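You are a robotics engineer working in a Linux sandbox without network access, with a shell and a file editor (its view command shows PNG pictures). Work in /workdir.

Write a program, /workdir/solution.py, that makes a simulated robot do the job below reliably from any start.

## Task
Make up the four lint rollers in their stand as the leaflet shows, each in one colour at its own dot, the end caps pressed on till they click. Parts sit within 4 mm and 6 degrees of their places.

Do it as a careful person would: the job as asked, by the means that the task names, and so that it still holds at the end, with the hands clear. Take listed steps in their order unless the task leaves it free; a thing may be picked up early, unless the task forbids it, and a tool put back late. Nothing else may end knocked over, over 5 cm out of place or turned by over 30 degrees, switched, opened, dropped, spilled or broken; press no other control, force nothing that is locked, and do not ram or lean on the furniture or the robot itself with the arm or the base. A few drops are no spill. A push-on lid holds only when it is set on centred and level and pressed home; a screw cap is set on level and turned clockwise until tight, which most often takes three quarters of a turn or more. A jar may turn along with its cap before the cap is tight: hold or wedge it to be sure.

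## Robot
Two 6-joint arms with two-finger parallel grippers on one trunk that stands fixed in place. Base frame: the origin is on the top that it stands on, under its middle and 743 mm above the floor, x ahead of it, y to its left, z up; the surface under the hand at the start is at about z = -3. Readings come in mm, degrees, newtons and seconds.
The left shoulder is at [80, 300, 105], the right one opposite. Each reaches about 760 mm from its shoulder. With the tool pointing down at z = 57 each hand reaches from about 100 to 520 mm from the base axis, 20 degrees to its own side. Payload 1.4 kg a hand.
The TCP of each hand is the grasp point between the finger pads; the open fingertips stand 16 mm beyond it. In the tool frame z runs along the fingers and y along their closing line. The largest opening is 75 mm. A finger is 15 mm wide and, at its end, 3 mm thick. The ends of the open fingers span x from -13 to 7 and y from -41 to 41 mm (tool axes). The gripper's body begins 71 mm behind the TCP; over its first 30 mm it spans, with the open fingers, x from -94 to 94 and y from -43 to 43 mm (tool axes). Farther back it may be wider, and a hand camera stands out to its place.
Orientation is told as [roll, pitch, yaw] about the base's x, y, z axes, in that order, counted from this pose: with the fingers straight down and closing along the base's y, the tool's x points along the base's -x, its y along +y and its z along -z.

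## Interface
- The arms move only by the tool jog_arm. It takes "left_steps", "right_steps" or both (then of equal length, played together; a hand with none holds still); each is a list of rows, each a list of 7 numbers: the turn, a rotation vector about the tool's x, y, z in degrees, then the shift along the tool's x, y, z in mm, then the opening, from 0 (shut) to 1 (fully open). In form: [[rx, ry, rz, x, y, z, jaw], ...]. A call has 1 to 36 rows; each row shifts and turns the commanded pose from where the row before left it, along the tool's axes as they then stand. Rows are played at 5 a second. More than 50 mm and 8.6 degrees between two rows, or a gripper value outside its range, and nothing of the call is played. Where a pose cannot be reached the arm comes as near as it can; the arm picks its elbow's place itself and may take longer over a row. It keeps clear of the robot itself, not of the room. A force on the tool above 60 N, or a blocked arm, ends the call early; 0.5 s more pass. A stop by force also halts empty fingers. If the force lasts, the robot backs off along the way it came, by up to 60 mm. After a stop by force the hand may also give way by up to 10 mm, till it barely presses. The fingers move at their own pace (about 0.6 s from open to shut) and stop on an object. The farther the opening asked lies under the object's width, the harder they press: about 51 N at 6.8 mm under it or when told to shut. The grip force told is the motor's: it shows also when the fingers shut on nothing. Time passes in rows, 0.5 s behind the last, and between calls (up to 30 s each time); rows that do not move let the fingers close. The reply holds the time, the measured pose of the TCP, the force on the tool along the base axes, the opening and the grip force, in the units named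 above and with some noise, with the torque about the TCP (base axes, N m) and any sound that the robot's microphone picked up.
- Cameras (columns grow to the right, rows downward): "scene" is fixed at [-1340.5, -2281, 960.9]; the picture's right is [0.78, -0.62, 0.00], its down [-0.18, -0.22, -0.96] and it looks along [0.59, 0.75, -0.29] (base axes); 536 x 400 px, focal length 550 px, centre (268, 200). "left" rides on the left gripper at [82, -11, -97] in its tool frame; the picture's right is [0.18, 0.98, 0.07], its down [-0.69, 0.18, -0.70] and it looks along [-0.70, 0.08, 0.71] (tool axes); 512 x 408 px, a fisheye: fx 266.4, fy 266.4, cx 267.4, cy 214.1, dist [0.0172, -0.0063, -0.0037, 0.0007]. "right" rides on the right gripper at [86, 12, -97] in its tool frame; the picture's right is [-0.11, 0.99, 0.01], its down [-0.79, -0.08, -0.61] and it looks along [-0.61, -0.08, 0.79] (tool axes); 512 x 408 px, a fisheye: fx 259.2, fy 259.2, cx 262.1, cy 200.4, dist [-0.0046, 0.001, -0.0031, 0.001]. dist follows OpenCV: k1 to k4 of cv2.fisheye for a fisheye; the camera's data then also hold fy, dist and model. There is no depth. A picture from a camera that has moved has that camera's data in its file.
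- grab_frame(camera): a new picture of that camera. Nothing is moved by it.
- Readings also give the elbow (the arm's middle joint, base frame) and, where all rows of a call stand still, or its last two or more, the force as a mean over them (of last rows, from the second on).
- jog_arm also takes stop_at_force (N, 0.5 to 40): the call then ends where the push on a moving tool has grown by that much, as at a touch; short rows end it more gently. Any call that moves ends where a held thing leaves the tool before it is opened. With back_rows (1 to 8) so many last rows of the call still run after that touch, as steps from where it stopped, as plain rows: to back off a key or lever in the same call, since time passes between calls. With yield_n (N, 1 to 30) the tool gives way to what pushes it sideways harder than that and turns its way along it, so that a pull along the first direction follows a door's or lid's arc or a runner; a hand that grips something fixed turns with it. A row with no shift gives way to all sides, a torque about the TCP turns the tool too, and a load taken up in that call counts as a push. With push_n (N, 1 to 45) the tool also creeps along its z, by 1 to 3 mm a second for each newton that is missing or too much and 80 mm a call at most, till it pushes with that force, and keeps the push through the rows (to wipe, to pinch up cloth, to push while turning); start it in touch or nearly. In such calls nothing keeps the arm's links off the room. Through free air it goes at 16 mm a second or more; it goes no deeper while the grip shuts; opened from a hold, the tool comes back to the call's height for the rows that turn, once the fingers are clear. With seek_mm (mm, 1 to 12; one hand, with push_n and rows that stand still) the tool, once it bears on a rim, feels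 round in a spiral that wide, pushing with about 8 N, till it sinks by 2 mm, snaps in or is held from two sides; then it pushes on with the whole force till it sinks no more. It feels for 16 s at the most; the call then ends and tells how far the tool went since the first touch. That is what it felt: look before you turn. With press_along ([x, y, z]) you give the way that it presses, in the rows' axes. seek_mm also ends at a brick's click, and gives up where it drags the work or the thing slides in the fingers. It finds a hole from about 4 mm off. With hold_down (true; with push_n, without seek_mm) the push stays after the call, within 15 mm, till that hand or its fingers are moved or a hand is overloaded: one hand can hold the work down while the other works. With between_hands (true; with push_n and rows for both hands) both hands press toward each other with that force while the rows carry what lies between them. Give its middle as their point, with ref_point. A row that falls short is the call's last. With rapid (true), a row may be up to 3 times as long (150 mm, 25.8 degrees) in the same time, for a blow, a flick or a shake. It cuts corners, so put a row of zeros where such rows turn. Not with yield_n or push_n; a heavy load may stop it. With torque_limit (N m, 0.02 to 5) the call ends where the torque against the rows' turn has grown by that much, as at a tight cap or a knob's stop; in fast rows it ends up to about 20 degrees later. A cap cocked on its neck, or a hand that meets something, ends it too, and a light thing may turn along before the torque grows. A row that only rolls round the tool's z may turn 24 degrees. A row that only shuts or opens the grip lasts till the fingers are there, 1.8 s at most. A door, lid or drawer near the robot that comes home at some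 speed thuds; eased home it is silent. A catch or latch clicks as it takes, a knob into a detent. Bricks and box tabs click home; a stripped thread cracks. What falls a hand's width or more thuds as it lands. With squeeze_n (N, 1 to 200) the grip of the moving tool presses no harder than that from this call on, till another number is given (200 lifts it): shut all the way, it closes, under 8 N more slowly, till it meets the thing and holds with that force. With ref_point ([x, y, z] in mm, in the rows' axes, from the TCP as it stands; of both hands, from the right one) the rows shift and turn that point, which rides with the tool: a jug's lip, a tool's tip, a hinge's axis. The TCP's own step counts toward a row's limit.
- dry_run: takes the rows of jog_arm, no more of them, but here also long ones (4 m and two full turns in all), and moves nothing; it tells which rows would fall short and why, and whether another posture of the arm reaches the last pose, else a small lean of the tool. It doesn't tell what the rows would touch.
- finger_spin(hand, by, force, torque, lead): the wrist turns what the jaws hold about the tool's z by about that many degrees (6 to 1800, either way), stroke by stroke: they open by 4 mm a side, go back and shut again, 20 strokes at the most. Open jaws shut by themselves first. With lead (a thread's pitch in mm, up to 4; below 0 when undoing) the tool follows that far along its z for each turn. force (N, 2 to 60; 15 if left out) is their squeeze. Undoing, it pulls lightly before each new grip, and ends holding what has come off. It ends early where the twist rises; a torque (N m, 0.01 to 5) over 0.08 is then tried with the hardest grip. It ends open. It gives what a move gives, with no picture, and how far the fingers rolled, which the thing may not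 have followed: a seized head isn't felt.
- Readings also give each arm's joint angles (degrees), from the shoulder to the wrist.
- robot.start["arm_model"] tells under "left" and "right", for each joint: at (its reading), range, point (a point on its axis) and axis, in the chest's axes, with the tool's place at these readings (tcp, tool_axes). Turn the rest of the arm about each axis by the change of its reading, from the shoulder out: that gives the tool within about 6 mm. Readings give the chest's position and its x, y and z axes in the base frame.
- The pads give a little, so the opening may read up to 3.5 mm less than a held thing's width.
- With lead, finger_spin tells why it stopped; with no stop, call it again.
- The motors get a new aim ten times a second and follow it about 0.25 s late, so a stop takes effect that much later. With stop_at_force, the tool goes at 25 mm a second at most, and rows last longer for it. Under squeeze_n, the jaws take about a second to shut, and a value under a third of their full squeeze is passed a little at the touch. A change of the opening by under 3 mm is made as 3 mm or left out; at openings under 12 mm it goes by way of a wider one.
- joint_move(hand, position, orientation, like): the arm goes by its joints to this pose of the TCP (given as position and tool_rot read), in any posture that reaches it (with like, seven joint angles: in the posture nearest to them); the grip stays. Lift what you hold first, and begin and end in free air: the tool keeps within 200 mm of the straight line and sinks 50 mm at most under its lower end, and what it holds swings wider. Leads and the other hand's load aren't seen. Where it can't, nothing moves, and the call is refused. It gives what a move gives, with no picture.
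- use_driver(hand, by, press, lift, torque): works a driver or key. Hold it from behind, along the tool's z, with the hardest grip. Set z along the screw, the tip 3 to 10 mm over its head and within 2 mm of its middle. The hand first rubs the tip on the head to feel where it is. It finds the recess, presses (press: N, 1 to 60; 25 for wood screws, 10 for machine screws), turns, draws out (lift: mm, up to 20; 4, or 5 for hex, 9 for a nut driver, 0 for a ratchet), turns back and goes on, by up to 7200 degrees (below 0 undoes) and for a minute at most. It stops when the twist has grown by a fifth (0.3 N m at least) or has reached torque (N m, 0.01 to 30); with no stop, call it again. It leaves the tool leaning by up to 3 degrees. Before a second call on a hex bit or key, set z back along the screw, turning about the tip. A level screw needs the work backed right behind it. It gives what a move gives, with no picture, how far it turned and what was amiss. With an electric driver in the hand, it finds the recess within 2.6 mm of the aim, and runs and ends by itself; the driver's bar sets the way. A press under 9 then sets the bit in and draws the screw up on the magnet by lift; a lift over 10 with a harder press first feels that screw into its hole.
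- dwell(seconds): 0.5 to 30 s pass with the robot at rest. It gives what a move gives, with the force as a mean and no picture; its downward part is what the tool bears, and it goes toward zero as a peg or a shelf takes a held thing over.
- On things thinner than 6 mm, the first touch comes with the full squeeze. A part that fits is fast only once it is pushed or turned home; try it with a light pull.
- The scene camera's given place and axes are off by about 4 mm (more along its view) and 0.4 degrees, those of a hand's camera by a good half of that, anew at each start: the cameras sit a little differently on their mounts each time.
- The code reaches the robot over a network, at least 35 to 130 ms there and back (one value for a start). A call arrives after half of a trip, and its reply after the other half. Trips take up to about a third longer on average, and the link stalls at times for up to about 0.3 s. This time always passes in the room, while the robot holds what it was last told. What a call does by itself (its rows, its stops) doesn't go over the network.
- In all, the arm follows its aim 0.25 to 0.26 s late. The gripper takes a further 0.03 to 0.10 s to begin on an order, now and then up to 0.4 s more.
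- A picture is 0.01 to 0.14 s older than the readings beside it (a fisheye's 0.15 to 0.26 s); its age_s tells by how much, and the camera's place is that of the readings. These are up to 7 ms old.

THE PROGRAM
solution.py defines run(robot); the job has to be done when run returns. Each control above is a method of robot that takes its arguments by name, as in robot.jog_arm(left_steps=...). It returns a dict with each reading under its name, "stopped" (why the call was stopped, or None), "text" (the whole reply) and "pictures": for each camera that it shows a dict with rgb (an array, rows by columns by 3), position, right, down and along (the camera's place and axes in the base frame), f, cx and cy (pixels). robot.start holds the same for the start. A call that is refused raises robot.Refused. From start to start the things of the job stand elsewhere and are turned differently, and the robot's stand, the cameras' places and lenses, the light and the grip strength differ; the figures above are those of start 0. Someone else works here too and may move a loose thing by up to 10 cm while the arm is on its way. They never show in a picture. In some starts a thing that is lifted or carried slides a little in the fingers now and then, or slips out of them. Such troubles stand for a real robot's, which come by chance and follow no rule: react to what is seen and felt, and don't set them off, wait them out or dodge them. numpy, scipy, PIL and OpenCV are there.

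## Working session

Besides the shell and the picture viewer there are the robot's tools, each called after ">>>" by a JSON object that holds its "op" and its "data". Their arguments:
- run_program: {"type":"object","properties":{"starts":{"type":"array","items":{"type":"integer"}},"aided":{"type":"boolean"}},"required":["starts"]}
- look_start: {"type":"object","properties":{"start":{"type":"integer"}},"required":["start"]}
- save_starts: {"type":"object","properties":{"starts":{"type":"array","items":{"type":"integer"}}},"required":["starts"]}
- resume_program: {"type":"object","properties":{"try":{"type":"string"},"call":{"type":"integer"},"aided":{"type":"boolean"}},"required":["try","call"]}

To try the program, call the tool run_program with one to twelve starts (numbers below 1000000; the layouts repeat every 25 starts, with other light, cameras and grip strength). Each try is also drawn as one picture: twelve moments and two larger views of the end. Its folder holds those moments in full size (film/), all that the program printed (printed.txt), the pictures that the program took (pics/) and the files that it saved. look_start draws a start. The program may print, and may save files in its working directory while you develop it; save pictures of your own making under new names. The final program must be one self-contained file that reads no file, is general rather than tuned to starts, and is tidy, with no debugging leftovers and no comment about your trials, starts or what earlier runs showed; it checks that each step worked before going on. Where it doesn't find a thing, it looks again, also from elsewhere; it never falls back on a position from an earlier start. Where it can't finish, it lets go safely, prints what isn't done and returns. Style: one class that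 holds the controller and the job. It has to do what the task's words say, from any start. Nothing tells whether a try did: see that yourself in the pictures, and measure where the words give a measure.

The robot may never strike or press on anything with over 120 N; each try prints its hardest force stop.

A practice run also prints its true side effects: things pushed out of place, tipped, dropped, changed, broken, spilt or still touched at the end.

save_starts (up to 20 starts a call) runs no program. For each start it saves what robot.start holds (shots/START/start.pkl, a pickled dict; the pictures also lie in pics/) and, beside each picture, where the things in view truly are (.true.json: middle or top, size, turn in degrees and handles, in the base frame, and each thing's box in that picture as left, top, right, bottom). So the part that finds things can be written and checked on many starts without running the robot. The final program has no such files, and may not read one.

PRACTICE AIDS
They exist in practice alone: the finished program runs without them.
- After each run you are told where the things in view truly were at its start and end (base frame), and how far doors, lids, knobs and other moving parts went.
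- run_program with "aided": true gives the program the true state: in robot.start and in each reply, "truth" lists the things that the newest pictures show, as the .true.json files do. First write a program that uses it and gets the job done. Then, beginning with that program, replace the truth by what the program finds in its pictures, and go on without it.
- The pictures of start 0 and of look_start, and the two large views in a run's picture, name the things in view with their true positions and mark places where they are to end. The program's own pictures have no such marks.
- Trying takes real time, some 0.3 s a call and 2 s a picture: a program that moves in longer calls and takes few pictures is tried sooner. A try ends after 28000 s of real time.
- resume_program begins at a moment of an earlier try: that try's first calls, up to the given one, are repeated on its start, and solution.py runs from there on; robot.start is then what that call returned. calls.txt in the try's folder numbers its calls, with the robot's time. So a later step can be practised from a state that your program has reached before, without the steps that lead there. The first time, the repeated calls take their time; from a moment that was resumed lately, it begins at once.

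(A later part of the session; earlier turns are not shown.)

```bash
cd /workdir && cat src/d_motion.py
```

```text
    # ------------------------------------------------------------------------------------------ keeping clear

    def hulls(self, thing):
        """Cylinders (start, end, radius) that cover a thing."""
        p, R = self.pose(thing)
        if thing.kind == "stand":
            pieces = [(socket_place(i), socket_place(i) + Z * HEIGHT["socket"], RADIUS["socket"]) for i in range(4)]
        elif thing.kind == "handle":
            pieces = [(0 * Z, Z * GRIP_LENGTH, RADIUS["handle"]), (Z * GRIP_LENGTH, Z * HEIGHT["handle"], ROD_RADIUS)]
        else:
            pieces = [(0 * Z, Z * HEIGHT[thing.kind], RADIUS[thing.kind])]
        return [(p + R @ start * self.scale, p + R @ end * self.scale, radius * self.scale)
                for start, end, radius in pieces]

    def middle(self, thing):
        return np.mean([hull[:2] for hull in self.hulls(thing)], (0, 1))

    def tool_balls(self, arm):
        """Balls that cover an arm's gripper and what it holds, in the tool frame."""
        p, R = self.pose(arm)
        balls = []
        for start, end, radius in self.hulls(arm.held) if arm.held else []:
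            rim = turn(2, np.linspace(0, 360, int(radius / 2.5), endpoint=False)) @ X @ self.pose(arm.held)[1].T
            for middle in np.linspace(start, end, 2 + int(length(end - start) / 18)):
                balls += [[*(middle + spoke * (radius - 3) - p) @ R, 4] for spoke in rim]
        return np.vstack([*balls, gripper_balls(max(arm.opening, arm.jaw), arm.mount[0])])

    def surroundings(self, arm, near=(), other_postures=None):
        """What an arm has to keep clear of. At work its fingers may come up to the things that are named as near."""
        other = self.arms[OTHER[arm.hand]]
        postures = self.posture(other)[None] if other_postures is None else np.reshape(other_postures, (-1, 6))
        centres, radii = arm_balls(other, postures, self.tool_balls(other))
        shapes = [(cylinder_distance, piece, False) for piece in MAST]
        shapes += [(box_distance, box, False) for box in self.boxes] + [(box_distance, box, True) for box in self.trays]
        shapes += [(box_distance, (foot, np.eye(3), FOOT_HALF), True) for foot in FOOT.values()]
        shapes.append((cylinder_distance, (FOOT[other.hand], SHOULDER[other.hand] + Z * 50, 65), False))
        for thing in self.things:
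            if thing.rest not in (None, "held"):
                shapes += [(cylinder_distance, hull, thing.slot in near) for hull in self.hulls(thing)]
        if self.stand.rest:
            shapes.append((box_distance, (*self.pose(self.stand), STAND_HALF * [1, 1, 2] * self.scale), False))
        return Record(shapes=shapes, centres=centres.reshape(-1, 3), radii=np.tile(radii, len(postures)) + 8)

    def clearance(self, arm, q, tool_balls, around, at_work=False):
        """The least distance, for each posture, between an arm and its surroundings, itself included."""
        centres, radii = arm_balls(arm, q, tool_balls)
        base, _, _, hand = LINK_ENDS
        own = body_gap(arm.hand, centres, radii)
        if (own < 40).any():
            as_read = arm_balls(AS_READ[arm.hand], q[own < 40] - self.joint_errors(arm, q[own.argmin()]), tool_balls)
            own[own < 40] = np.minimum(own[own < 40] + 4, body_gap(arm.hand, *as_read))
        wrist = np.sum((centres[:, hand - 1] - SHOULDER[arm.hand]) * turn(2, q[:, 0])[..., 0], 1) - 50
        centres, radii = centres[:, base:], radii[base:]
        fingers = at_work * 999.0 * (np.arange(len(radii)) >= len(radii) - 2 * len(FINGER_BALLS))
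        gaps = (centres[..., 2] - radii - self.bench) * (1 if at_work else 0.4) + radii + fingers
        if len(around.radii):
            gaps = np.minimum(gaps, ball_gaps(centres, around.centres[None], around.radii))
        middles = centres.mean(0)
        spread = length(centres - middles).max(0) + radii + 40
        for distance, shape, near in around.shapes:
            close = distance(middles, *shape) < spread
            if close.any():
                gaps[:, close] = np.minimum(gaps[:, close], distance(centres[:, close], *shape) + near * fingers[close])
        return np.min([(gaps - radii).min(1), own, wrist], 0)

    def link_up(self, arm, ends, gaps_along):
        """Any postures that lead from one end to the other through free air, found by two random trees; else None."""
        def grow(tree, target):
            branch = min(tree, key=lambda branch: length((branch[-1] - target) * JOINT_REACH))
            line, spare = gaps_along(branch[-1], target, 20 if count < 120 else 10)
            blocked = np.flatnonzero(spare[0] < 0)
            tree.append(branch + [line[int(blocked[0] * 0.7)] if len(blocked) else target])
            return not len(blocked)

        trees, count = ([[ends[0]]], [[ends[1]]]), 0
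        if grow(trees[0], ends[1]):
            return list(ends)
        for count in range(450):
            spread = self.random.uniform(20, 200 + count) / JOINT_REACH
            target = self.random.normal(ends[0] + (ends[1] - ends[0]) * self.random.beta(0.5, 0.5), spread)
            grow(trees[count % 2], np.clip(target, *joint_limits(arm)))
            if grow(trees[1 - count % 2], trees[count % 2][-1][-1]):
                return trees[0][-1] + trees[1][-1][-2::-1]
        return None

    def route(self, arm, goal):
        """Postures that lead an arm to the goal by a short way that gives all things a wide berth; else None."""
        balls, around = self.tool_balls(arm), self.surroundings(arm)
        ends = np.array([self.posture(arm), goal])
        tight = self.clearance(arm, ends, balls, around) - 2

        def gaps_along(a, b, margin):
            """Postures on a leg, and by how much their clearance exceeds what is needed and what is wished for."""
            line = np.linspace(a, b, 2 + int(length((b - a) * JOINT_REACH) / 10))
            ways = length((line[:, None] - ends) * JOINT_REACH)
            levels = [np.minimum(most, (tight + rise * ways).min(1)) for most, rise in ((margin, 0.15), (BERTH, 0.25))]
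            return line, self.clearance(arm, line, balls, around) - np.array(levels)

        def cost(a, b):
            needed, wished = gaps_along(a, b, 10)[1]
            return 15 + np.sum(1 - np.minimum(wished / 4, 0) ** 3 + 1e4 * (needed < 0))

        path = self.link_up(arm, ends, gaps_along)
        costs = [cost(*leg) for leg in pairwise(path or [])]
        for count in range(160):
            if sum(costs) < length((goal - ends[0]) * JOINT_REACH) / 10 + 25 + count:
                break
            i, j = np.sort(self.random.choice(len(path), 2, replace=False))
            k, spread = self.random.integers(i, j), self.random.uniform(0, 60) / JOINT_REACH
            via = self.random.normal(path[k] + (path[k + 1] - path[k]) * self.random.beta(0.5, 0.5), spread)
            detour = [path[i], np.clip(via, *joint_limits(arm)), path[j]][::2 if j > i + 1 and count % 4 == 0 else 1]
            new = [cost(*leg) for leg in pairwise(detour)]
            if sum(new) < sum(costs[i:j]):
                path[i:j + 1], costs[i:j] = detour, new
        return path

    # ------------------------------------------------------------------------------------------ moving

    def posture(self, arm):
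        """The joint angles that an arm is believed to have truly."""
        return arm.q + self.joint_errors(arm, arm.q)

    def anchor(self, arm):
        """Command an arm to where it is, so that its commanded pose is known."""
        arm.aim, arm.command = self.read_pose(arm.hand), arm.q
        try:
            self.take_reading(self.robot.joint_move(hand=arm.hand, position=self.reading[arm.hand + "_position"],
                                                    orientation=self.reading[arm.hand + "_tool_rot"]))
        except self.robot.Refused:
            arm.lag_covariance[:, 3, 3] += 0.5

    def play(self, arm, commands, **options):
        """Send joint commands to an arm, as rows of steps of its tool that are rounded as the robot rounds them."""
        waiting, rows = list(np.clip(commands, *JOINT_STOPS)), []
        while waiting:
            (p, R), chain = arm.aim, arm_chain(AS_READ[arm.hand], waiting[0])
            swing, shift = rotation_vector(R.T @ chain.R).round(2), ((chain.p - p) @ R).round(1)
            if length(swing) > 8.4 or length(shift) > 48:
                waiting.insert(0, (arm.command + waiting[0]) / 2)
            else:
                rows.append(np.r_[swing, shift, arm.jaw / FULL_OPENING].tolist())
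                arm.aim, arm.command = (p + R @ shift, R @ rotation(swing)), waiting.pop(0)
        for first in range(0, len(rows), 36):
            self.take_reading(self.robot.jog_arm(**{arm.hand + "_steps": rows[first:first + 36]}, **options))
            self.clicked |= any(sound in self.reading["text"] for sound in ("click", "snap"))
            if self.reading["stopped"]:
                reason = self.reading["stopped"]
                self.anchor(arm)
                self.anchor(self.arms[OTHER[arm.hand]])
                raise RuntimeError(reason)
        if arm.held and arm.opening < arm.width - 6:
            raise RuntimeError(f"the {arm.held.colour} {arm.held.kind} has slipped out of the fingers")
        if "out of reach" in self.reading["text"]:
            self.anchor(arm)

    def drive(self, arm, path, free=True):
        """Follow true postures, with the commands ahead by the joints' lag, which is learnt in free air."""
        start, at, way, commands = arm.q, arm.q, np.zeros(6), []
        for posture in path:
            goal = posture - self.joint_errors(arm, posture)
            turned = (np.abs(goal - at) > 0.08) & (np.sign(goal - at) != way)
            start, way = np.where(turned, at, start), np.where(turned, np.sign(goal - at), way)
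            at = np.where(way * (goal - at) > 0, goal, at)
            chain = arm_chain(arm, at)
            torques = gravity_torques(chain)
            causes = np.column_stack([way, way * np.abs(torques), torques, np.ones(6)])
            payload = WEIGHT[arm.held.kind] if arm.held else 0
            commands.append(at + np.sum(arm.lag * causes, 1) + deflection(chain, chain.p, Z * payload))
        self.play(arm, commands + commands[-1:])
        if free:
            spread = np.einsum("jab,jb->ja", arm.lag_covariance, causes)
            telling = (np.abs(at - start) > 0.4) & (np.abs(at - arm.q) < 1.2) & (arm.command == commands[-1])
            gain = spread * (telling / (np.sum(spread * causes, 1) + 0.2 ** 2))[:, None]
            arm.lag += gain * (at - arm.q)[:, None]
            arm.lag_covariance += (0.04 * LAG_SPREAD[:, None]) ** 2 * np.eye(4) - gain[:, :, None] * spread[:, None]

    def withdraw(self, arm):
        """Raise an arm clear of the work, on its own side."""
        swing = 15 * SIDE[arm.hand]
        p = SHOULDER[arm.hand] + turn(2, swing) @ [270, 0, 215]
        self.travel(arm, joint_angles(arm, p, tool_axes(swing, 42)), precedence=False)

    def travel(self, arm, goal, precedence=True):
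        """Take an arm to a posture through free air; if it has precedence, the other arm makes way where it must."""
        if joint_room(arm, goal) < -6:
            raise RuntimeError(f"a pose is out of the {arm.hand} arm's reach")
        path = self.route(arm, goal)
        if path is None and precedence:
            self.withdraw(self.arms[OTHER[arm.hand]])
            path = self.route(arm, goal)
        if path is None:
            raise RuntimeError(f"the {arm.hand} arm finds no free way")
        arm.watched = None
        for a, b in zip(path, path[1:]):
            chain = arm_chain(arm, np.linspace(a, b, 9))
            swing = length(rotation_vector(chain.R[1:] @ chain.R[:-1].transpose(0, 2, 1)))
            rows = 8 * max(length(np.diff(chain.p, axis=0)).max() / 42, swing.max() / 8, np.abs(b - a).max() / 80)
            self.drive(arm, a + (b - a) * eased(rows)[:, None])
            if np.abs(self.posture(arm) - b).max() > 4:
                self.anchor(arm)
                self.drive(arm, self.posture(arm) + (a - self.posture(arm)) * eased(rows)[:, None], free=False)
                self.stand.missed = 2
                raise RuntimeError(f"the {arm.hand} arm was held up on its way")

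    def glide(self, arm, p, R, step=10.0, free=True):
        """Move the tool to a pose along a straight line."""
        here, axes = self.pose(arm)
        swing = rotation_vector(R @ axes.T)
        shares = eased(max(length(p - here), 3 * length(swing)) / step)[:, None]
        path = joint_angles(arm, here + (p - here) * shares, rotation(swing * shares) @ axes)
        if joint_room(arm, path).min() < -6:
            raise RuntimeError(f"a pose is out of the {arm.hand} arm's reach")
        self.drive(arm, path, free)

    def settle(self, arm, p, R, tolerance, point=np.zeros(3)):
        """Bring the tool to a pose in free air and nudge it till a point of it is within the tolerance; else False."""
        for count in range(7):
            self.glide(arm, p, R)
            here, axes = self.pose(arm)
            miss = length((here - p + (axes - R) @ point) * [1, 1, 0.7])
            if miss < tolerance * (1 + count / 6):
                break
        return miss < tolerance + 3

    def set_jaws(self, arm, opening, squeeze=200):
        arm.jaw = min(opening, FULL_OPENING)
        self.play(arm, [arm.command] * 2, squeeze_n=squeeze)

    # ------------------------------------------------------------------------------------------ looking around

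    def viewpoint(self, arm, target, distance, elevation, across, other_postures=None, depth=0):
        """Put a camera where it sees a point, and this deep below it, well and from the side of a direction."""
        headings, tilts, ranges, glances = (grid.ravel() for grid in np.meshgrid(
            np.arange(-180, 180, 15) + self.random.uniform(0, 15), np.arange(0, 70, 10),
            distance * np.array([0.8, 1.0, 1.3, 1.7, 2.2]), range(len(GLANCES))))
        R = tool_axes(headings, tilts)
        sight = np.einsum("nij,nj->ni", R, GLANCES[glances])
        eyes = target - sight * ranges[:, None]
        q = joint_angles(arm, eyes - R @ arm.mount[0], R)
        cost = (np.abs(np.log(ranges / distance)) + np.abs(np.degrees(np.arcsin(-sight[:, 2])) - elevation) / 50
                + np.array([0, 0.14, 0.14, 0.5])[glances] + length((q - arm.q) * JOINT_REACH) / 1500
                + 1.5 * (sight @ unit(across)) ** 2)
        able = (joint_room(arm, q) > 4) & (np.minimum(eyes, eyes - R @ arm.mount[0])[:, 2] > self.bench + 150)
        order = np.flatnonzero(able)[np.argsort(cost[able])][:400]
        around = self.surroundings(arm, other_postures=other_postures)
        berth = 24 if self.stand.rest and not self.stand.missed else 38
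        for first in range(0, len(order), 40):
            batch = order[first:first + 40]
            good = self.clearance(arm, q[batch], gripper_balls(FULL_OPENING, arm.mount[0]), around) > berth
            lines = np.linspace(eyes[batch], target - 45 * sight[batch], 16, axis=1)
            good &= ball_gaps(lines, around.centres[None], around.radii).min(1) > -4
            lines -= np.linspace(0 * Z, depth * Z, 16)
            for shape_distance, shape, _ in around.shapes:
                good &= shape_distance(lines, *shape).min(1) > 0
            if good.any():
                arm.jaw = FULL_OPENING
                self.travel(arm, q[batch[good][0]])
                arm.watched = target
                return True
        return False

    def still_picture(self, arm):
        self.play(arm, [arm.command])
        return self.picture(arm)

    def survey(self):
        """Picture the bench from above what may stand on it, and find the parts, the tray and the leaflets."""
        self.list_parts()
        unknown = [(np.array([500, 0, 0]), np.eye(3), np.array([370, 900, 105])),
                   (np.array([500, 0, -50]), turn(1, 31), np.array([80, 900, 420]))]
        self.boxes, views = unknown, []
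        for arm in self.arms.values():
            self.anchor(arm)
            self.drive(arm, self.posture(arm) - eased(1)[:, None] * [0, 3, 3, 0, 0, 0])
        for arm in self.arms.values():
            arm.jaw = 0
            for swing, reach, height, tilt, twist in SURVEY:
                swing *= SIDE[arm.hand]
                p = SHOULDER[arm.hand] * [1, 1, 0] + turn(2, swing) @ [reach, 0, height]
                self.travel(arm, joint_angles(arm, p, tool_axes(swing + twist * SIDE[arm.hand], tilt)))
                views.append(self.still_picture(arm))
                arm.palettes.append(views[-1].palette)
        self.map_bench(views)
        self.search(views)

    def map_bench(self, views):
        self.boxes = []
        self.rough_calibration(views)
        self.locate_missing(views)
        list(self.revisit(views))
        self.bare = tint_shares(views, self.bench)[0]["bench"]
        self.boxes = leaflet_boxes(views, self.bench, [thing.p for thing in self.located() if thing.colour == "grey"])
        for thing in self.located():
            if thing.rest == "lying" and thing.p[2] > self.bench + 18:
                middle = thing.p + thing.R[:, 2] * HEIGHT["handle"] / 2 * self.scale - Z * 24
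                self.trays.append((middle, align(X, unit(thing.R[:, 2] * [1, 1, 0])), np.array([130, 45, 18])))

    def look_at(self, place, earlier=None):
        """A studied picture of a place, from another side than an earlier picture; None if no camera gets a view."""
        def remoteness(arm):
            return abs(length(place - SHOULDER[arm.hand]) - 330) + (150 if earlier and arm is earlier.arm else 0)

        across = place - earlier.p if earlier else self.random.normal(size=3) * [1, 1, 0]
        for arm in sorted(self.arms.values(), key=remoteness):
            if self.viewpoint(arm, place, 250, self.random.uniform(45, 75), across):
                return self.study(self.still_picture(arm))
        return None

    def follow_up(self, views):
        """Look for what is missing in the last pictures, and from two more sides at each thing that shows there."""
        count, leads = 5 if self.stand.rest else 30, []
        for thing in self.find_missing(views[-count:]):
            leads.append(self.middle(thing))
            thing.rest = None
        for place in leads:
            for _ in range(2):
                views += filter(None, [self.look_at(place, views[-1])])
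            self.locate_missing(views[-count:])

    def lose(self, thing):
        """Note that a thing is no longer where it was; the rollers' parts keep their places on a lost stand."""
        thing.last_place = self.middle(thing) * [1, 1, 0]
        thing.rest = thing.seat = None

    def recheck(self, thing):
        """Look again for a thing that was missed. The stand and what it carries count as lost only if plainly gone."""
        fixed, view = bool(thing.seat) or thing is self.stand, None
        thing.missed = 1 if fixed else 3
        for _ in range(4 if fixed else 1):
            view = self.look_at(self.middle(thing) + Z * 60 * (thing is self.stand), view)
            if not thing.missed:
                return
            if thing is self.stand and thing.missed == 2:
                self.loosen(thing, 6)
        if thing.missed >= 3:
            self.lose(thing)
        thing.missed = 0

    def search(self, earlier=()):
        """Find the things that have gone missing: where they were, round about there, and all over the bench."""
        for thing in self.located():
            if thing.missed >= 2 and (self.stand.rest or not thing.seat):
                self.recheck(thing)
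        places = [thing.last_place + turn(2, 137.5 * k) @ X * 60 * np.sqrt(k)
                  for k in range(7) for thing in self.missing() if thing.last_place is not None]
        views = list(earlier)
        for place in places + [np.array(spot, float) for spot in 2 * SEARCH]:
            if not self.missing():
                return
            views += filter(None, [self.look_at(place)])
            self.follow_up(views)
        if self.missing():
            raise RuntimeError("not found: " + ", ".join(f"{thing.colour} {thing.kind}" for thing in self.missing()))
```

```bash
cd /workdir && cat src/f_job.py && cat w_dev.py main.py
```

```text
    # ------------------------------------------------------------------------------------------ handling a part

    def watch(self):
        """Look with both cameras. For each thing's slot: True if one sees it, False if it is missing, else None."""
        first, second = (self.look(arm).seen for arm in sorted(self.arms.values(), key=lambda arm: not arm.held))
        return {slot: seen if second[slot] is None else seen or second[slot] for slot, seen in first.items()}

    def verify(self, thing):
        """Whether a thing is seen where it is believed to be, if need be from other viewpoints."""
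        seen = self.watch()[thing.slot]
        for _ in range(2):
            view = not seen and self.look_at(self.middle(thing))
            seen = view.seen[thing.slot] if view else seen
        return seen

    def stand_by(self, arm, seat, placing, postures):
        """Take the other arm out of the way of this one's postures, to where it sees the seat from the side."""
        other = self.arms[OTHER[arm.hand]]
        mouth, heading = self.seat_pose(seat)[0] + Z * seat.entry, np.cross(placing.R[:, 1], Z)
        if not self.viewpoint(other, mouth, 210, 25, heading, np.vstack([postures, placing.postures, arm.q]), 25):
            self.withdraw(other)

    def pick_up(self, arm, thing, picking):
        """Take a part from where it rests, looking at it on the way in, and lift it."""
        def grasp(back):
            p, R = self.pose(thing)
            return p + R @ (picking.p - back * picking.R[:, 2]), R @ picking.R

        planned, hover = grasp(0)[0], grasp(BACK_OFF[thing.kind])
        self.attempt = arm, picking.postures[0]
        arm.jaw = min(picking.width + GRASP_ROOM, FULL_OPENING)
        self.travel(arm, joint_angles(arm, *hover))
        for back, tolerance in ((14, 2.5), (0, 1.1)):
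            seen = self.study(self.still_picture(arm)).seen[thing.slot]
            if seen is False or (back and not seen) or length(grasp(0)[0] - planned) > 10:
                thing.missed += not seen
                self.glide(arm, *hover)
                raise RuntimeError(f"the {thing.colour} {thing.kind} is not where it was")
            if not self.settle(arm, *grasp(back), tolerance):
                self.glide(arm, *hover)
                raise RuntimeError(f"the hand does not get to the {thing.colour} {thing.kind}")
        self.set_jaws(arm, 0, SQUEEZE[thing.kind])
        if abs(arm.opening + 1 - picking.width) > 5:
            self.set_jaws(arm, picking.width + GRASP_ROOM)
            self.loosen(thing, 3)
            self.glide(arm, *hover)
            raise RuntimeError(f"the fingers did not close on the {thing.colour} {thing.kind}")
        if picking.upended:
            thing.p, thing.R = thing.p + thing.R[:, 2] * HEIGHT[thing.kind] * self.scale, thing.R @ turn(0, 180)
        arm.held, arm.width, arm.origin = thing, picking.width, self.present_seat(thing)
        self.put(thing, "held", arm, *self.pose(thing), np.full(6, 0.2))
        self.loosen(thing, 1.2)
        thing.p[1] -= (thing.p - thing.R[:, 2] * (thing.p @ thing.R[:, 2]))[1]
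        p, R = self.pose(arm)
        self.glide(arm, p + Z * LIFT, R)
        self.check_hold(arm)

    def check_hold(self, arm):
        """Measure how a part sits in the fingers, where it may have tipped, or slid down or along its axis."""
        def support(p, slack):
            thing.p = p
            fit = self.fit_outline(view, thing, slack)
            return fit.support if fit else 0

        thing, view = arm.held, self.still_picture(arm)
        places = [thing.p] + [thing.p - way * slide for way in (thing.R[:, 2], self.pose(arm)[1][2])
                              for slide in np.arange(5, 0.15 * HEIGHT[thing.kind] + 10, 5)]
        supports = np.array([support(p, 1.5) for p in places])
        slid = supports.max() > max(supports[0] + 0.06, 0.45)
        tipped = supports[0] > support(places[0], 0) + 0.1
        thing.p = places[supports.argmax() if slid else 0]
        self.loosen(thing, 2 if slid or tipped else 0.5)
        if not self.study(view).seen[thing.slot]:
            view = self.still_picture(arm)
            covariance = self.covariance.copy()
            self.loosen(thing, 3)
            if not self.track(view, thing, 4):
                self.covariance = covariance

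    def carrying_pose(self, arm, seat, placing, height, offset=0):
        """The tool pose that holds the part as it is to rest in a seat, this far above the seat."""
        p, R = self.seat_pose(seat)
        axes = align(placing.R @ arm.held.R[:, 2], R[:, 2]) @ placing.R
        return p + self.way_up(seat) * height + offset - axes @ arm.held.p, axes

    def offset_from(self, seat, thing):
        """How far a part's foot is above a seat, and its way aside from there."""
        offset, up = self.pose(thing)[0] - self.seat_pose(seat)[0], self.way_up(seat)
        return offset @ up, offset - up * (offset @ up)

    def line_up(self, arm, seat, placing, aside):
        """Bring the held part just over the mouth of its seat, in hops that get the joints past their friction."""
        bias = np.zeros(3)
        for hop in range(7):
            self.glide(arm, *self.carrying_pose(arm, seat, placing, seat.entry + 11, 4 * placing.R[:, 1]))
            self.glide(arm, *self.carrying_pose(arm, seat, placing, seat.entry + 3, aside + bias))
            miss = self.offset_from(seat, arm.held)[1] - aside
            if length(miss) < LINE_UP[arm.held.kind] * (1 + hop / 6):
                return
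            bias = np.clip(bias - 0.5 * miss, -3, 3)

    def stir(self, arm, seat, placing, height):
        """Lower a handle in a narrow spiral, so that it finds the hole under its socket's funnel."""
        shares = np.linspace(0, 1, 17)[1:]
        top = self.offset_from(seat, arm.held)[0]
        p, R = self.carrying_pose(arm, seat, placing, top + (height - top) * shares[:, None],
                                  turn(2, 720 * shares) @ X * np.minimum(12 - 12 * shares, 3)[:, None])
        self.drive(arm, joint_angles(arm, p, R[None]), free=False)

    def engage(self, arm, seat, placing):
        """Line the held part up with its seat and start it; where it catches, lift it and try again a bit aside."""
        def entered():
            height, aside = self.offset_from(seat, thing)
            return height < seat.entry - ENTERED[thing.kind] and length(aside) < 3.5

        thing, goal = arm.held, max(seat.entry - 11, 0)
        for attempt in range(14):
            self.glide(arm, *self.carrying_pose(arm, seat, placing, seat.entry + 9))
            if attempt:
                self.check_hold(arm)
            self.play(arm, [arm.command])
            seen = self.watch()
            if False in (seen[thing.slot], seen[seat.parent.slot]) and attempt < 2:
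                continue
            if seat.parent.missed >= 3:
                break
            radius = 0.5 * LINE_UP[thing.kind] * np.sqrt(max(attempt - 1, 0))
            self.line_up(arm, seat, placing, turn(2, 137.5 * attempt) @ X * radius)
            p, R = self.pose(arm)
            self.glide(arm, p - (self.offset_from(seat, thing)[0] - goal) * self.way_up(seat), R, 4, free=False)
            if seat.rest == "socketed" and not entered():
                self.stir(arm, seat, placing, goal)
            self.shake(seat)
            if entered() and self.watch() and entered():
                return
        self.glide(arm, *self.carrying_pose(arm, seat, placing, seat.entry + ARRIVAL[thing.kind]))
        raise RuntimeError(f"the {thing.colour} {thing.kind} does not go on")

    def shake(self, seat):
        """What carries a seat may have shifted when it was touched."""
        self.loosen(self.stand, 0.15)
        for thing in self.roller(seat.parent):
            self.loosen(thing, 0.5)

    def lower(self, arm, seat, placing):
        """Lower the held part toward its seat, as far as planned or as the arm reaches."""
        heights = np.arange(placing.slide - 1, self.offset_from(seat, arm.held)[0] - 2, 2)
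        heights = [height for height in heights
                   if joint_room(arm, joint_angles(arm, *self.carrying_pose(arm, seat, placing, height))) > -4.5]
        for height in heights[::15][::-1]:
            self.glide(arm, *self.carrying_pose(arm, seat, placing, height), step=8, free=False)

    def back_off(self, arm, distance, upward):
        """Draw the open fingers away from a part: upward, or as nearly backward as the arm can."""
        p, R = self.pose(arm)
        goals = p + distance * unit(np.linspace(Z if upward else -R[:, 2], Z, 6))
        room = joint_room(arm, joint_angles(arm, goals, R[None]))
        self.glide(arm, goals[np.minimum(room, -3).argmax()], R)

    def set_down(self, arm, seat):
        """Bring the held part to a seat, lower it, let go and see that it sits there."""
        thing = arm.held
        placing = self.placing_as_held(arm, seat)
        if placing.merit == -np.inf:
            raise RuntimeError(f"the {thing.colour} {thing.kind} can't be brought to its seat as it is held")
        self.attempt = arm, placing.postures[0]
        arrival = self.carrying_pose(arm, seat, placing, seat.entry + ARRIVAL[thing.kind])
        self.travel(arm, joint_angles(arm, *arrival))
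        self.check_hold(arm)
        if seat.entry:
            if self.arms[OTHER[arm.hand]].watched is None:
                self.stand_by(arm, seat, placing, arm.q)
            self.engage(arm, seat, placing)
        self.lower(arm, seat, placing)
        self.set_jaws(arm, arm.width + RELEASE_ROOM)
        arm.held = None
        self.put(thing, seat.rest, seat.parent, *self.seat_pose(seat), LANDING[seat.rest])
        thing.seat = seat.name
        self.shake(seat)
        self.back_off(arm, BACK_OFF[thing.kind], placing.upward)
        self.play(arm, [arm.command])
        if not self.verify(thing):
            raise RuntimeError(f"the {thing.colour} {thing.kind} is not seen in its seat")
        if self.offset_from(seat, thing)[0] > 5:
            if seat.rest == "socketed":
                self.put(thing, "lying", None, *self.pose(thing), np.ones(6))
            raise RuntimeError(f"the {thing.colour} {thing.kind} is not down in its seat")

    def push_down(self, arm):
        """Push straight down with the fingertips, harder and harder till there is a click; True if there was one."""
        def fingertips():
            p, R = self.read_pose(arm.hand)
            return p + R @ FINGERTIPS

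        spot, chain, rest = fingertips(), arm_chain(AS_READ[arm.hand], arm.q), arm.command
        steering, commands, self.clicked = np.zeros(3), [rest], False
        try:
            for force in PUSHES:
                commands.append(rest + deflection(chain, spot, steering - Z * force))
                self.play(arm, np.linspace(*commands[-2:], 3)[1:])
                drift = (fingertips() - spot) * [1, 1, 0]
                if self.clicked or length(drift) > 14:
                    break
                steering -= 0.25 * drift
        except RuntimeError:
            commands = [rest]
        self.play(arm, commands[::-1])
        return self.clicked

    def press_on(self, cap):
        """Press a cap home with the shut fingertips on its middle."""
        def over_cap(height):
            p, R = self.pose(cap)
            return p + R[:, 2] * HEIGHT["cap"] * self.scale + Z * height - pressing.R @ FINGERTIPS, pressing.R

        seat = self.seat(*cap.seat)
        arm, pressing = self.best_pressing(cap)
        self.attempt = arm, pressing.postures[0]
        self.stand_by(arm, seat, pressing, arm.q)
        arm.jaw = 0
        self.travel(arm, joint_angles(arm, *over_cap(28)))
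        self.study(self.still_picture(arm))
        self.glide(arm, *over_cap(10))
        self.play(arm, [arm.command])
        if not self.watch()[cap.slot]:
            raise RuntimeError(f"the {cap.colour} cap is not on its roller")
        if not self.settle(arm, *over_cap(4), 1.0, FINGERTIPS):
            raise RuntimeError(f"the fingertips do not get to the {cap.colour} cap")
        self.glide(arm, *over_cap(-3), free=False)
        cap.home = self.push_down(arm)
        self.glide(arm, *over_cap(28), free=False)
        self.shake(seat)
        self.covariance[cap.slot + 2, cap.slot + 2] += 9
        self.play(arm, [arm.command])
        self.watch()
        if not cap.home:
            raise RuntimeError(f"the {cap.colour} cap did not click")

    # ------------------------------------------------------------------------------------------ the whole job

    def lacking(self, kind):
        """The colours of the rollers that don't have their part of this kind yet."""
        return [colour for colour in COLOURS
                if not self.occupant(kind, colour) or self.occupant(kind, colour).colour not in (colour, "grey")]

    def loose_caps(self):
        return [thing for thing in self.things if thing.kind == "cap" and thing.seat and not thing.home]

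    def carry_out(self, move):
        self.stand_by(move.arm, move.seat, move.placing, move.picking.postures)
        self.pick_up(move.arm, move.thing, move.picking)
        self.set_down(move.arm, move.seat)

    def put_back(self, arm):
        """Free a hand after a setback: set down what it still holds, or note that this has slipped out."""
        thing = arm.held
        if arm.opening < arm.width - 6:
            self.lose(thing)
            arm.held = None
            return
        for seat in [arm.origin] + self.spare_seats(thing):
            if self.placing_as_held(arm, seat).merit > -np.inf:
                self.set_down(arm, seat)
                return
        raise RuntimeError(f"there is no place to set down the {thing.colour} {thing.kind}")

    def inspect(self):
        """Look at each roller once more; True if nothing is missing from any."""
        for colour in COLOURS:
            self.look_at(self.seat_pose(self.seat("core", colour))[0] + Z * 60)
        return all(thing.missed < 2 for thing in self.things)

    def work(self):
        """Fit the parts in the leaflet's order, and take up again after each setback."""
        self.survey()
        setbacks = 0
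        for _ in range(70):
            self.attempt = None
            try:
                for arm in self.arms.values():
                    if arm.held:
                        self.put_back(arm)
                self.search()
                kind = next((kind for kind in ORDER if self.lacking(kind)), None)
                if self.loose_caps():
                    self.press_on(self.loose_caps()[0])
                elif kind:
                    self.carry_out(self.next_move(kind, self.lacking(kind)))
                elif self.inspect():
                    return
            except (RuntimeError, self.robot.Refused) as setback:
                print("Setback:", setback)
                if self.attempt:
                    self.attempt[0].failures.append(self.attempt[1])
                setbacks += SETBACKS / 2 if str(setback).startswith("not found") else 1
                if setbacks > SETBACKS:
                    raise

    def run(self):
        """Do the job; in any case end with the hands empty and clear, and tell what isn't done."""
        try:
            self.work()
        except (RuntimeError, self.robot.Refused) as error:
            print("Stopped:", error)
        for arm in 2 * list(self.arms.values()):
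            try:
                if arm.held:
                    self.put_back(arm)
                self.withdraw(arm)
            except (RuntimeError, self.robot.Refused) as error:
                print("While clearing away:", error)
        undone = [f"no {kind} at {', '.join(self.lacking(kind))}" for kind in ORDER if self.lacking(kind)]
        undone += [f"the {cap.colour} cap has not clicked" for cap in self.loose_caps()]
        print("Not done: " + "; ".join(undone) if undone else "All four rollers are made up.")

import pickle,time,traceback,os
np.set_printoptions(precision=2,suppress=True,linewidth=200)
DR=[];SETBACKS=3;RESUME=None;DROP=0;DROPPED=set();DRNG=np.random.default_rng()
class Proxy:
    def __init__(s,robot): s.r=robot;s.n=0;s.start=robot.start;s.Refused=robot.Refused
    def __getattr__(s,name):
        def call(**k):
            s.n+=1;r=getattr(s.r,name)(**k)
            extra=[l for l in r['text'].split('\n') if l and not l.startswith(('t:','left_','right_','chest','left joints','right joints','stops so'))] if name!='grab_frame' else []
            if extra: P('  !!',name,*extra)
            return r
        return call
def P(*a): print(RB.n,*a,file=LOG,flush=True)
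def nm(t): return t.colour[0]+t.kind+(str(t.slot//6%4) if t.colour=='grey' else '')
class Dev(RollerJob):
    def picture(s,arm):
        pic=s.robot.grab_frame(camera=arm.hand)['pictures'][arm.hand];rb=s.robot;s.robot=Record(grab_frame=lambda camera:{'pictures':{camera:pic}})
        v=super().picture(arm);s.robot=rb;v.n=RB.n
        if len(SV)<22 and not RESUME:
            SV.append(dict(h=arm.hand,r=s.reading,pic=pic,slack=arm.slack))
            if len(SV)==22: pickle.dump(dict(log=SV,start=RB.start),open('log.pkl','wb'))
        else: pickle.dump((s.state(False),arm.hand,pic),open('v%04d.pkl'%RB.n,'wb'))
        return v
    def state(s,full=True): return {k:v for k,v in vars(s).items() if k!='robot' and (full or k!='bare')}
    def survey(s):
        if RESUME:
            return
        super().survey();P('SURVEY bench %.1f scale %.3f'%(s.bench,s.scale),'missing',[nm(t) for t in s.things if not t.rest])
    def study(s,v):
        super().study(v);h=[a.held for a in s.arms.values() if a.held]
        P('  look',v.arm.hand,'seen',sum(x is True for x in v.seen.values()),'missed',*[nm(t) for t in s.things if v.seen.get(t.slot) is False],
          *([('| held',v.seen[h[0].slot]),h[0].p,h[0].R[:,2]] if h else []));return v
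    def carry_out(s,m):
        pickle.dump(s.state(),open('c%04d.pkl'%RB.n,'wb'))
        P('MOVE t=%.0f real=%.0f'%(s.reading['t'],time.time()-T0),nm(m.thing),m.arm.hand,m.seat.name or m.seat.place,'merit %.1f lean %.0f h %.0f slide %d'%(m.merit,angle_between(m.picking.R[:,2],-Z),m.picking.p[2],m.placing.slide),m.thing.p.round(),m.placing.postures[0].round())
        try: super().carry_out(m)
        except RuntimeError as e: P('SETBACK',e,[f.name for f in traceback.extract_tb(e.__traceback__)]);raise
        P(' placed',*s.offset_from(m.seat,m.thing),'tilt %.1f'%angle_between(s.pose(m.thing)[1][:,2],Z))
    def drive(s,arm,path,free=True):
        t=arm.held
        if DROP and t and free and len(path)>=5 and t.slot not in DROPPED:
            if s.pose(arm)[0][2]>170 or DRNG.random()<0.5:
                DROPPED.add(t.slot)
                if DRNG.random()<DROP*dict(handle=.35,ring=.5,core=.35,refill=.35,cap=.9)[t.kind]:
                    k=DRNG.integers(1,min(len(path)-2,8));super().drive(arm,path[:k],False);P('DROP',nm(t),s.pose(arm)[0].round())
                    arm.jaw=min(arm.width+14,75);super().drive(arm,path[k:k+3],False);s.set_jaws(arm,0)
        q0=arm.q.copy();super().drive(arm,path,free);DR.append((RB.n,arm.hand,arm.held and arm.held.kind,free,q0,path[-1]-s.joint_errors(arm,path[-1]),arm.command.copy(),arm.q.copy()))
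    def locate_missing(s,views):
        m=s.missing();super().locate_missing(views)
        if len(m)<8: P('FOUND',*[(nm(t),t.rest,*([(s.middle(t)-Z*s.bench).round(),t.R[:,2]] if t.rest else [])) for t in m])
    def stir(s,*a): P(' STIR');super().stir(*a)
    def push_down(s,arm):
        s.pushing=True;r=super().push_down(arm);s.pushing=False;return r
    def press_on(s,cap):
        pickle.dump(s.state(),open('c%04d.pkl'%RB.n,'wb'));P('PRESS',cap.colour)
        try: super().press_on(cap)
        except RuntimeError as e: P('SETBACK',e,[f.name for f in traceback.extract_tb(e.__traceback__)]);raise
    def play(s,arm,*a,**k):
        super().play(arm,*a,**k)
        if getattr(s,'pushing',0): p,R=s.read_pose(arm.hand);P('   push',(p+R@FINGERTIPS).round(1),s.reading[arm.hand+'_contact_force'],(arm.command-arm.q).round(1),arm.command[3].round())
    def set_jaws(s,arm,*a):
        super().set_jaws(arm,*a);P(' jaws',np.array(a),arm.opening,s.reading[arm.hand+'_gripper_force'])
    def glide(s,arm,p,R,*a,**k):
        super().glide(arm,p,R,*a,**k);P('   glide',p.round(1),'err',(s.pose(arm)[0]-p).round(1),'F',s.reading[arm.hand+'_contact_force'])
    def offset_from(s,seat,thing):
        r=super().offset_from(seat,thing);P('    over mouth %.1f'%(r[0]-seat.entry),r[1][:2]);return r
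def run(robot):
    global RB,LOG,SV,T0
    RB,LOG,SV,T0=Proxy(robot),open('log.txt','w'),[],time.time()
    if RESUME:
        import base64,zlib
        j=Dev.__new__(Dev);j.robot=RB;vars(j).update(pickle.loads(zlib.decompress(base64.b64decode(CKPT))));RB.n=int(RESUME[-8:-4])
        for t in j.things: vars(t).setdefault('home',False)
        P('RESUME',[j.read_pose(h)[0]-robot.start[h+'_position'] for h in SIDE if h+'_position' in robot.start])
    else: j=Dev(RB)
    global DRNG;DRNG=np.random.default_rng(int(abs(robot.start['left_position'][0]+robot.start['right_position'][2])*10))
    try: j.run() if hasattr(j,'run') else j.work()
    except Exception as e: P(traceback.format_exc());print('EXC',repr(e))
    pickle.dump(j.state(),open('c%04d.pkl'%RB.n,'wb'));pickle.dump(DR,open('drives.pkl','wb'));P('END real=%.0f'%(time.time()-T0))


def run(robot):
    RollerJob(robot).run()
```

```bash
cd /workdir && cat src/e_plan.py
```

```text
    # ------------------------------------------------------------------------------------------ planning

    def part(self, kind, colour):
        return next(thing for thing in self.things if (thing.kind, thing.colour) == (kind, colour))

    def roller(self, carrier):
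        """A handle and the parts on it; nothing for any other carrier."""
        return [thing for thing in self.things
                if carrier and carrier.kind == "handle" and (thing is carrier or thing.parent is carrier)]

    def seat(self, kind, colour):
        """Where this kind of part belongs on the roller of a colour, and how far above that it starts to engage."""
        if kind == "handle":
            place = socket_place(self.stand.order.index(colour)) + Z * SEAT_HEIGHT[kind]
            parent, rest = self.stand, "socketed"
        else:
            place, parent, rest = Z * SEAT_HEIGHT[kind], self.part("handle", colour), "threaded"
        return Record(name=(kind, colour), parent=parent, rest=rest, place=place, entry=ENTRY[kind] * self.scale)

    def seat_pose(self, seat):
        if seat.parent is None:
            return seat.place + Z * self.bench, seat.axes
        p, R = self.pose(seat.parent)
        return p + R @ seat.place * self.scale, R

    def way_up(self, seat):
        """The direction from which a part comes to a seat."""
        return self.seat_pose(seat)[1][:, 2] if seat.entry else Z

    @staticmethod
    def bench_seat(rest, place, axes):
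        return Record(name=None, parent=None, rest=rest, place=place, axes=axes, entry=0)

    def present_seat(self, thing):
        return self.seat(*thing.seat) if thing.seat else self.bench_seat(thing.rest, thing.p - Z * self.bench, thing.R)

    def occupant(self, kind, colour):
        return next((thing for thing in self.located() if thing.seat == (kind, colour)), None)

    def bare_spots(self, offsets, radius):
        """Spots of the bench, the best first, that have this much room round each of some offsets from them."""
        points = BENCH_GRID[::10, ::10].reshape(-1, 1, 3) + offsets
        bare = sample(cv2.blur(self.bare, (35, 35)), (points - BENCH_GRID[0, 0])[..., 1::-1] / CELL).min(1) > 0.6
        points = points[bare & (np.abs(points[:, 0] - offsets[0] - X * 300) < [220, 300, 1]).all(1)]
        spots = points[:, 0] - offsets[0]
        room = np.min([distance(points + Z * (self.bench + 5), *shape)
                       for distance, shape, _ in self.surroundings(self.arms["left"]).shapes], (0, 2))
        chosen = []
        for i in np.argsort(length(spots - X * 300) / 8 - np.minimum(room, 100)):
            if room[i] > radius and all(length(spots[i] - spot) > 55 for spot in chosen):
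                chosen.append(spots[i])
        return chosen

    def free_sockets(self):
        return [self.seat("handle", colour) for colour in COLOURS if not self.occupant("handle", colour)]

    def spare_seats(self, thing):
        """Where a part can wait for another grip: a handle in a free socket, any other part standing on the bench.

        What isn't upright may also be laid on its side, by way of which a cap is turned over, or upside down.
        """
        kind, upright = thing.kind, self.pose(thing)[1][2, 2]
        room, height = RADIUS[kind] + 18, HEIGHT[kind] * self.scale
        spots = [] if kind == "handle" else self.bare_spots([0 * Z], room)[:12]
        seats = [self.bench_seat("standing", spot, np.eye(3)) for spot in spots]
        seats += self.free_sockets() if kind == "handle" else []
        for R in turn(2, np.arange(0, 360, 30)) @ turn(1, LYING_SLANT) if upright < 0.9 or not seats else []:
            line = np.outer(np.linspace(0, height, 8) - min(GRIP_BULGE * self.scale, height), R[:, 2])
            seats += [self.bench_seat("lying", spot + line[0] + Z * (RADIUS[kind] * self.scale + 1), R)
                      for spot in self.bare_spots(line * [1, 1, 0], room)[:1 if kind == "handle" else 4]]
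        return seats + [self.bench_seat("lying", spot + Z * height, turn(1, 180)) for spot in spots if upright < -0.5]

    def grips(self, thing):
        """Ways to hold a part: tool poses in its frame, with its width there and how awkward each is."""
        kind, upright, ways = thing.kind, self.pose(thing)[1][2, 2], []
        if kind in DISCS:
            for lean in [-25, -18, -10, 0, *range(10, 50, 5)] + [-45, -38, 50, 60, 75, 90] * int(upright < 0.9):
                ahead, _, up = tool_axes(0, lean)
                pinch = [1.5 + lean / 9, 0, min(16, 23 - lean / 7)]
                point = Z * (HEIGHT[kind] / 5 - np.min(FINGER[0] @ up)) - X * (ahead @ pinch)
                ways.append((point, lean, RADIUS[kind], abs(lean - 35) / 60))
                if upright < -0.5 and -25 <= lean <= 50:
                    ways.append((Z * HEIGHT[kind] * self.scale - point, lean - 180, RADIUS[kind], 0))
            ways += [(Z * HEIGHT[kind] / 2 - 10 * tool_axes(0, lean)[:, 2], lean, RADIUS[kind], 1)
                     for lean in (-120, -105, -90, -75, -60, 105, 120, 135) if abs(upright) < 0.9]
        elif kind == "handle":
            for height, radius, cost in ((GRIP_BULGE, RADIUS[kind], 0), (112, ROD_RADIUS, 0.7),
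                                         (185, ROD_RADIUS, 1.2)):
                ways += [(Z * height * self.scale - 6 * tool_axes(0, lean)[:, 2], lean, radius, cost)
                         for lean in (-105, -90, -75, -60, *range(20, 105, 5), 115, 130)]
        else:
            leans = [-20, 0, 20, 32, 42, 50, 58, 65, 72] + [-80, -65, -52, -42, 81, 90] * int(upright < 0.9)
            ways = [(Z * height * self.scale, lean, RADIUS[kind], abs(height - 55) / 70 + abs(lean - 45) / 80)
                    for height in (45, 60, 75, 90) for lean in leans]
        points, leans, radii, costs = map(np.array, zip(*ways))
        return Record(p=points, R=tool_axes(0 * leans, leans), width=2 * radii * self.scale, cost=costs)

    def rate(self, arm, p, R, opening, near):
        """Merit and postures of candidate motions, each a row of points with one rotation; -inf if impossible."""
        q = joint_angles(arm, p, R[..., None, :, :])
        room = joint_room(arm, q).min(-1)
        merit, able = np.full(room.shape, -np.inf), (room > -2) & (np.abs(R[..., 2, 1]) < 0.35)
        if able.any():
            balls, around = gripper_balls(min(opening, FULL_OPENING), arm.mount[0]), self.surroundings(arm, near, [])
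            gap = self.clearance(arm, q[able].reshape(-1, 6), balls, around, True).reshape(able.sum(), -1).min(1)
            twist = np.abs(q[able][:, 0, 4:]) @ [1 / 200, 1 / 400] + 30 * R[able][:, 2, 1] ** 2
            ease = 1.5 * np.sqrt(np.clip(gap / 16, 0, 1)) + 0.8 * np.sqrt(np.clip(room[able] / 10, 0, 1)) - twist
            cramped = np.maximum(3 - gap, 0) + np.maximum(1 - room[able], 0)
            failed = sum(np.exp(-(length(q[able][:, 0] - posture) / 18) ** 2) for posture in arm.failures)
            merit[able] = np.where(gap > -2, ease - cramped - failed, -np.inf)
        return merit, q

    @staticmethod
    def approaches(arm, p, axis, step):
        """Frames round a part's axis; the first has a level y, for an upright part across the arm's line of reach."""
        return frames_about(axis, p - FOOT[arm.hand] - Z * p[2] if abs(axis[2]) > 0.99 else -Z, step)

    def pickings(self, arm, thing, grips):
        """For each grip, the best way for an arm to take a part where it now rests; some may be taken by either end."""
        p, R = self.pose(thing)
        ends = [1] if thing.kind in ("handle", "cap") else [end for end in (1, -1) if end * R[2, 2] > -0.7]
        frames = np.vstack([self.approaches(arm, p, end * R[:, 2], 10) for end in ends])
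        upended = np.repeat(ends, 36) < 0
        feet = p + np.outer(upended, R[:, 2]) * HEIGHT[thing.kind] * self.scale
        points, tools = feet + np.einsum("fij,gj->gfi", frames, grips.p), frames @ grips.R[:, None]
        back = tools[..., 2] * BACK_OFF[thing.kind]
        motions = np.stack([points, points - back / 2, points - back, points + Z * LIFT / 2, points + Z * LIFT], 2)
        merit, q = self.rate(arm, motions, tools, grips.width.max() + GRASP_ROOM, [thing.slot])
        return [Record(merit=merit[g, f] - grips.cost[g], postures=q[g, f], width=grips.width[g], upended=upended[f],
                       p=(points[g, f] - p) @ R, R=R.T @ tools[g, f]) for g, f in enumerate(merit.argmax(1))]

    def placings(self, arm, thing, grips, seat, step=6):
        """For each grip, the best way for an arm to bring a part to a seat and to leave it, backward or upward.

        Where the hand can't go all the way down, the part slides the last bit by itself.
        """
        p, R = self.seat_pose(seat)
        frames = self.approaches(arm, p, R[:, 2], step)
        points, tools = p + np.einsum("fij,gj->gfi", frames, grips.p), frames @ grips.R[:, None]
        near = [other.slot for other in [thing] + self.roller(seat.parent)]
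        slides, best = SLIDES[thing.kind] if seat.entry else [0], [Record(merit=-np.inf)] * len(points)
        for upward, slide in product((False, True), slides):
            cost = (slide - slides[0]) / 25 + 0.8 * upward
            if max(placing.merit for placing in best) + cost > 3.3:
                continue
            lowest, away = points + Z * slide, (Z if upward else -tools[..., 2]) * BACK_OFF[thing.kind]
            way_down = np.linspace(lowest, points + Z * (seat.entry + ARRIVAL[thing.kind]), 4, axis=2)
            motions = np.concatenate([way_down, np.stack([lowest + away / 2, lowest + away], 2)], 2)
            merit, q = self.rate(arm, motions, tools, grips.width.max() + RELEASE_ROOM, near)
            for g, f in enumerate(merit.argmax(1)):
                if merit[g, f] - cost > best[g].merit:
                    best[g] = Record(merit=merit[g, f] - cost, postures=q[g, f], R=tools[g, f], slide=slide,
                                     upward=upward)
        return best

    def placing_as_held(self, arm, seat):
        axis = arm.held.R[:, 2]
        R = frames_about(axis, np.cross(Y, axis), 360)[0]
        grip = Record(p=-arm.held.p[None] @ R, R=R.T[None], width=np.array([arm.width]))
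        return self.placings(arm, arm.held, grip, seat, step=2)[0]

    def best_pressing(self, cap):
        """The arm and the way to press on a cap that load the wrist least and leave its joints room to push."""
        top = self.pose(cap)[0] + Z * HEIGHT["cap"] * self.scale
        R = tool_axes(*np.mgrid[0:360:5, 10:50:2].reshape(2, -1))
        motions = (top - R @ FINGERTIPS)[:, None] + np.outer([0, 28], Z)
        near = [thing.slot for thing in self.roller(cap.parent)]
        ways = []
        for arm in self.arms.values():
            merit, q = self.rate(arm, motions, R, 0, near)
            for i in np.flatnonzero(merit > -np.inf):
                lead = deflection(arm_chain(arm, q[i, 0]), top, -Z * 30)
                lack = max(q[i, 0, 3] + lead[3] - JOINT_STOPS[1, 3], 0)
                ways.append((merit[i] - length(lead) / 8 - lack / 3, arm, Record(R=R[i], postures=q[i])))
        if not ways:
            raise RuntimeError(f"neither arm can press on the {cap.colour} cap")
        return max(ways, key=lambda way: way[0])[1:]

    def best_move(self, things, seat):
        """The best way to bring one of some like parts to a seat with one grip; None if there is none."""
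        grips, moves = self.grips(things[0]), []
        for arm in self.arms.values():
            pickings = [self.pickings(arm, thing, grips) for thing in things]
            able = np.flatnonzero(np.max([[picking.merit for picking in row] for row in pickings], 0) > -np.inf)
            if len(able):
                placings = self.placings(arm, things[0], Record(p=grips.p[able], R=grips.R[able], width=grips.width),
                                         seat)
                moves += [Record(merit=row[g].merit + placing.merit, arm=arm, thing=thing, seat=seat, picking=row[g],
                                 placing=placing) for thing, row in zip(things, pickings)
                          for g, placing in zip(able, placings)]
        return max((move for move in moves if move.merit > -np.inf), key=lambda move: move.merit, default=None)

    def best_relay(self, thing, goal):
        """The best move to a spare seat from which a part can go on toward its goal; None if there is none."""
        relays, before = [], dict(vars(thing))
        for seat in self.spare_seats(thing):
            lying = seat.rest == "lying"
            move = not (lying and any(relay.seat.entry and relay.merit > -1 for relay in relays)) and self.best_move(
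                [thing], seat)
            if move:
                thing.parent, thing.rest, (thing.p, thing.R) = None, seat.rest, self.seat_pose(seat)
                onward = [self.best_move([thing], stage) for stage in [goal] + lying * self.free_sockets()]
                vars(thing).update(before)
                if any(onward) or thing.rest == "lying":
                    then = max((step.merit for step in onward if step), default=move.merit - 12)
                    move.merit = min(move.merit, then) - 1 - 2.5 * lying
                    relays.append(move)
        return max(relays, key=lambda move: move.merit, default=None)

    def next_move(self, kind, colours):
        """What to move next so that the rollers of these colours get their part of this kind."""
        direct, awkward = [], []
        free = [colour for colour in colours if not self.occupant(kind, colour)]
        for colour in free or colours:
            things = [thing for thing in self.located() if thing.kind == kind
                      and (thing.colour == colour or (thing.colour == "grey" and not thing.seat))]
            move = self.best_move(things, self.seat(kind, colour)) if free else None
            direct += [move] if move else []
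            awkward += [] if move and move.merit > EASY else [(thing, colour, move) for thing in things]
        easy = [move for move in direct if move.merit > EASY]
        if kind != "handle" and easy:
            return min(easy, key=lambda move: move.merit)
        for thing, colour, move in awkward:
            relay = self.best_relay(thing, self.seat(kind, colour))
            if relay and (not move or relay.merit > move.merit):
                return relay
            if move and thing.seat:
                return move
        fair = [move for move in direct if move.merit > 0]
        if fair:
            return max(fair, key=lambda move: (bool(move.thing.seat),
                                               length(self.seat_pose(move.seat)[0] - SHOULDER[move.arm.hand])))
        for thing, colour, move in awkward:
            move = (not move or move.picking.merit < 0) and self.clearing_move(thing) or move
            if move:
                return move
        raise RuntimeError(f"neither arm can bring the {thing.colour} {kind} to its place")

    def clearing_move(self, thing):
        """A move that takes away a part that stands in the way of this one; None if there is none."""
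        p = self.pose(thing)[0]
        others = [other for other in self.located() if other.rest == "standing" and other.kind in ORDER
                  and other is not thing and length(other.p - p) < 170]
        for other in sorted(others, key=lambda other: length(other.p - p) - HEIGHT[other.kind]):
            for seat in self.spare_seats(other):
                move = length(seat.place - p) > 170 and self.best_move([other], seat)
                if move and move.merit > 0:
                    return move
        return None
```

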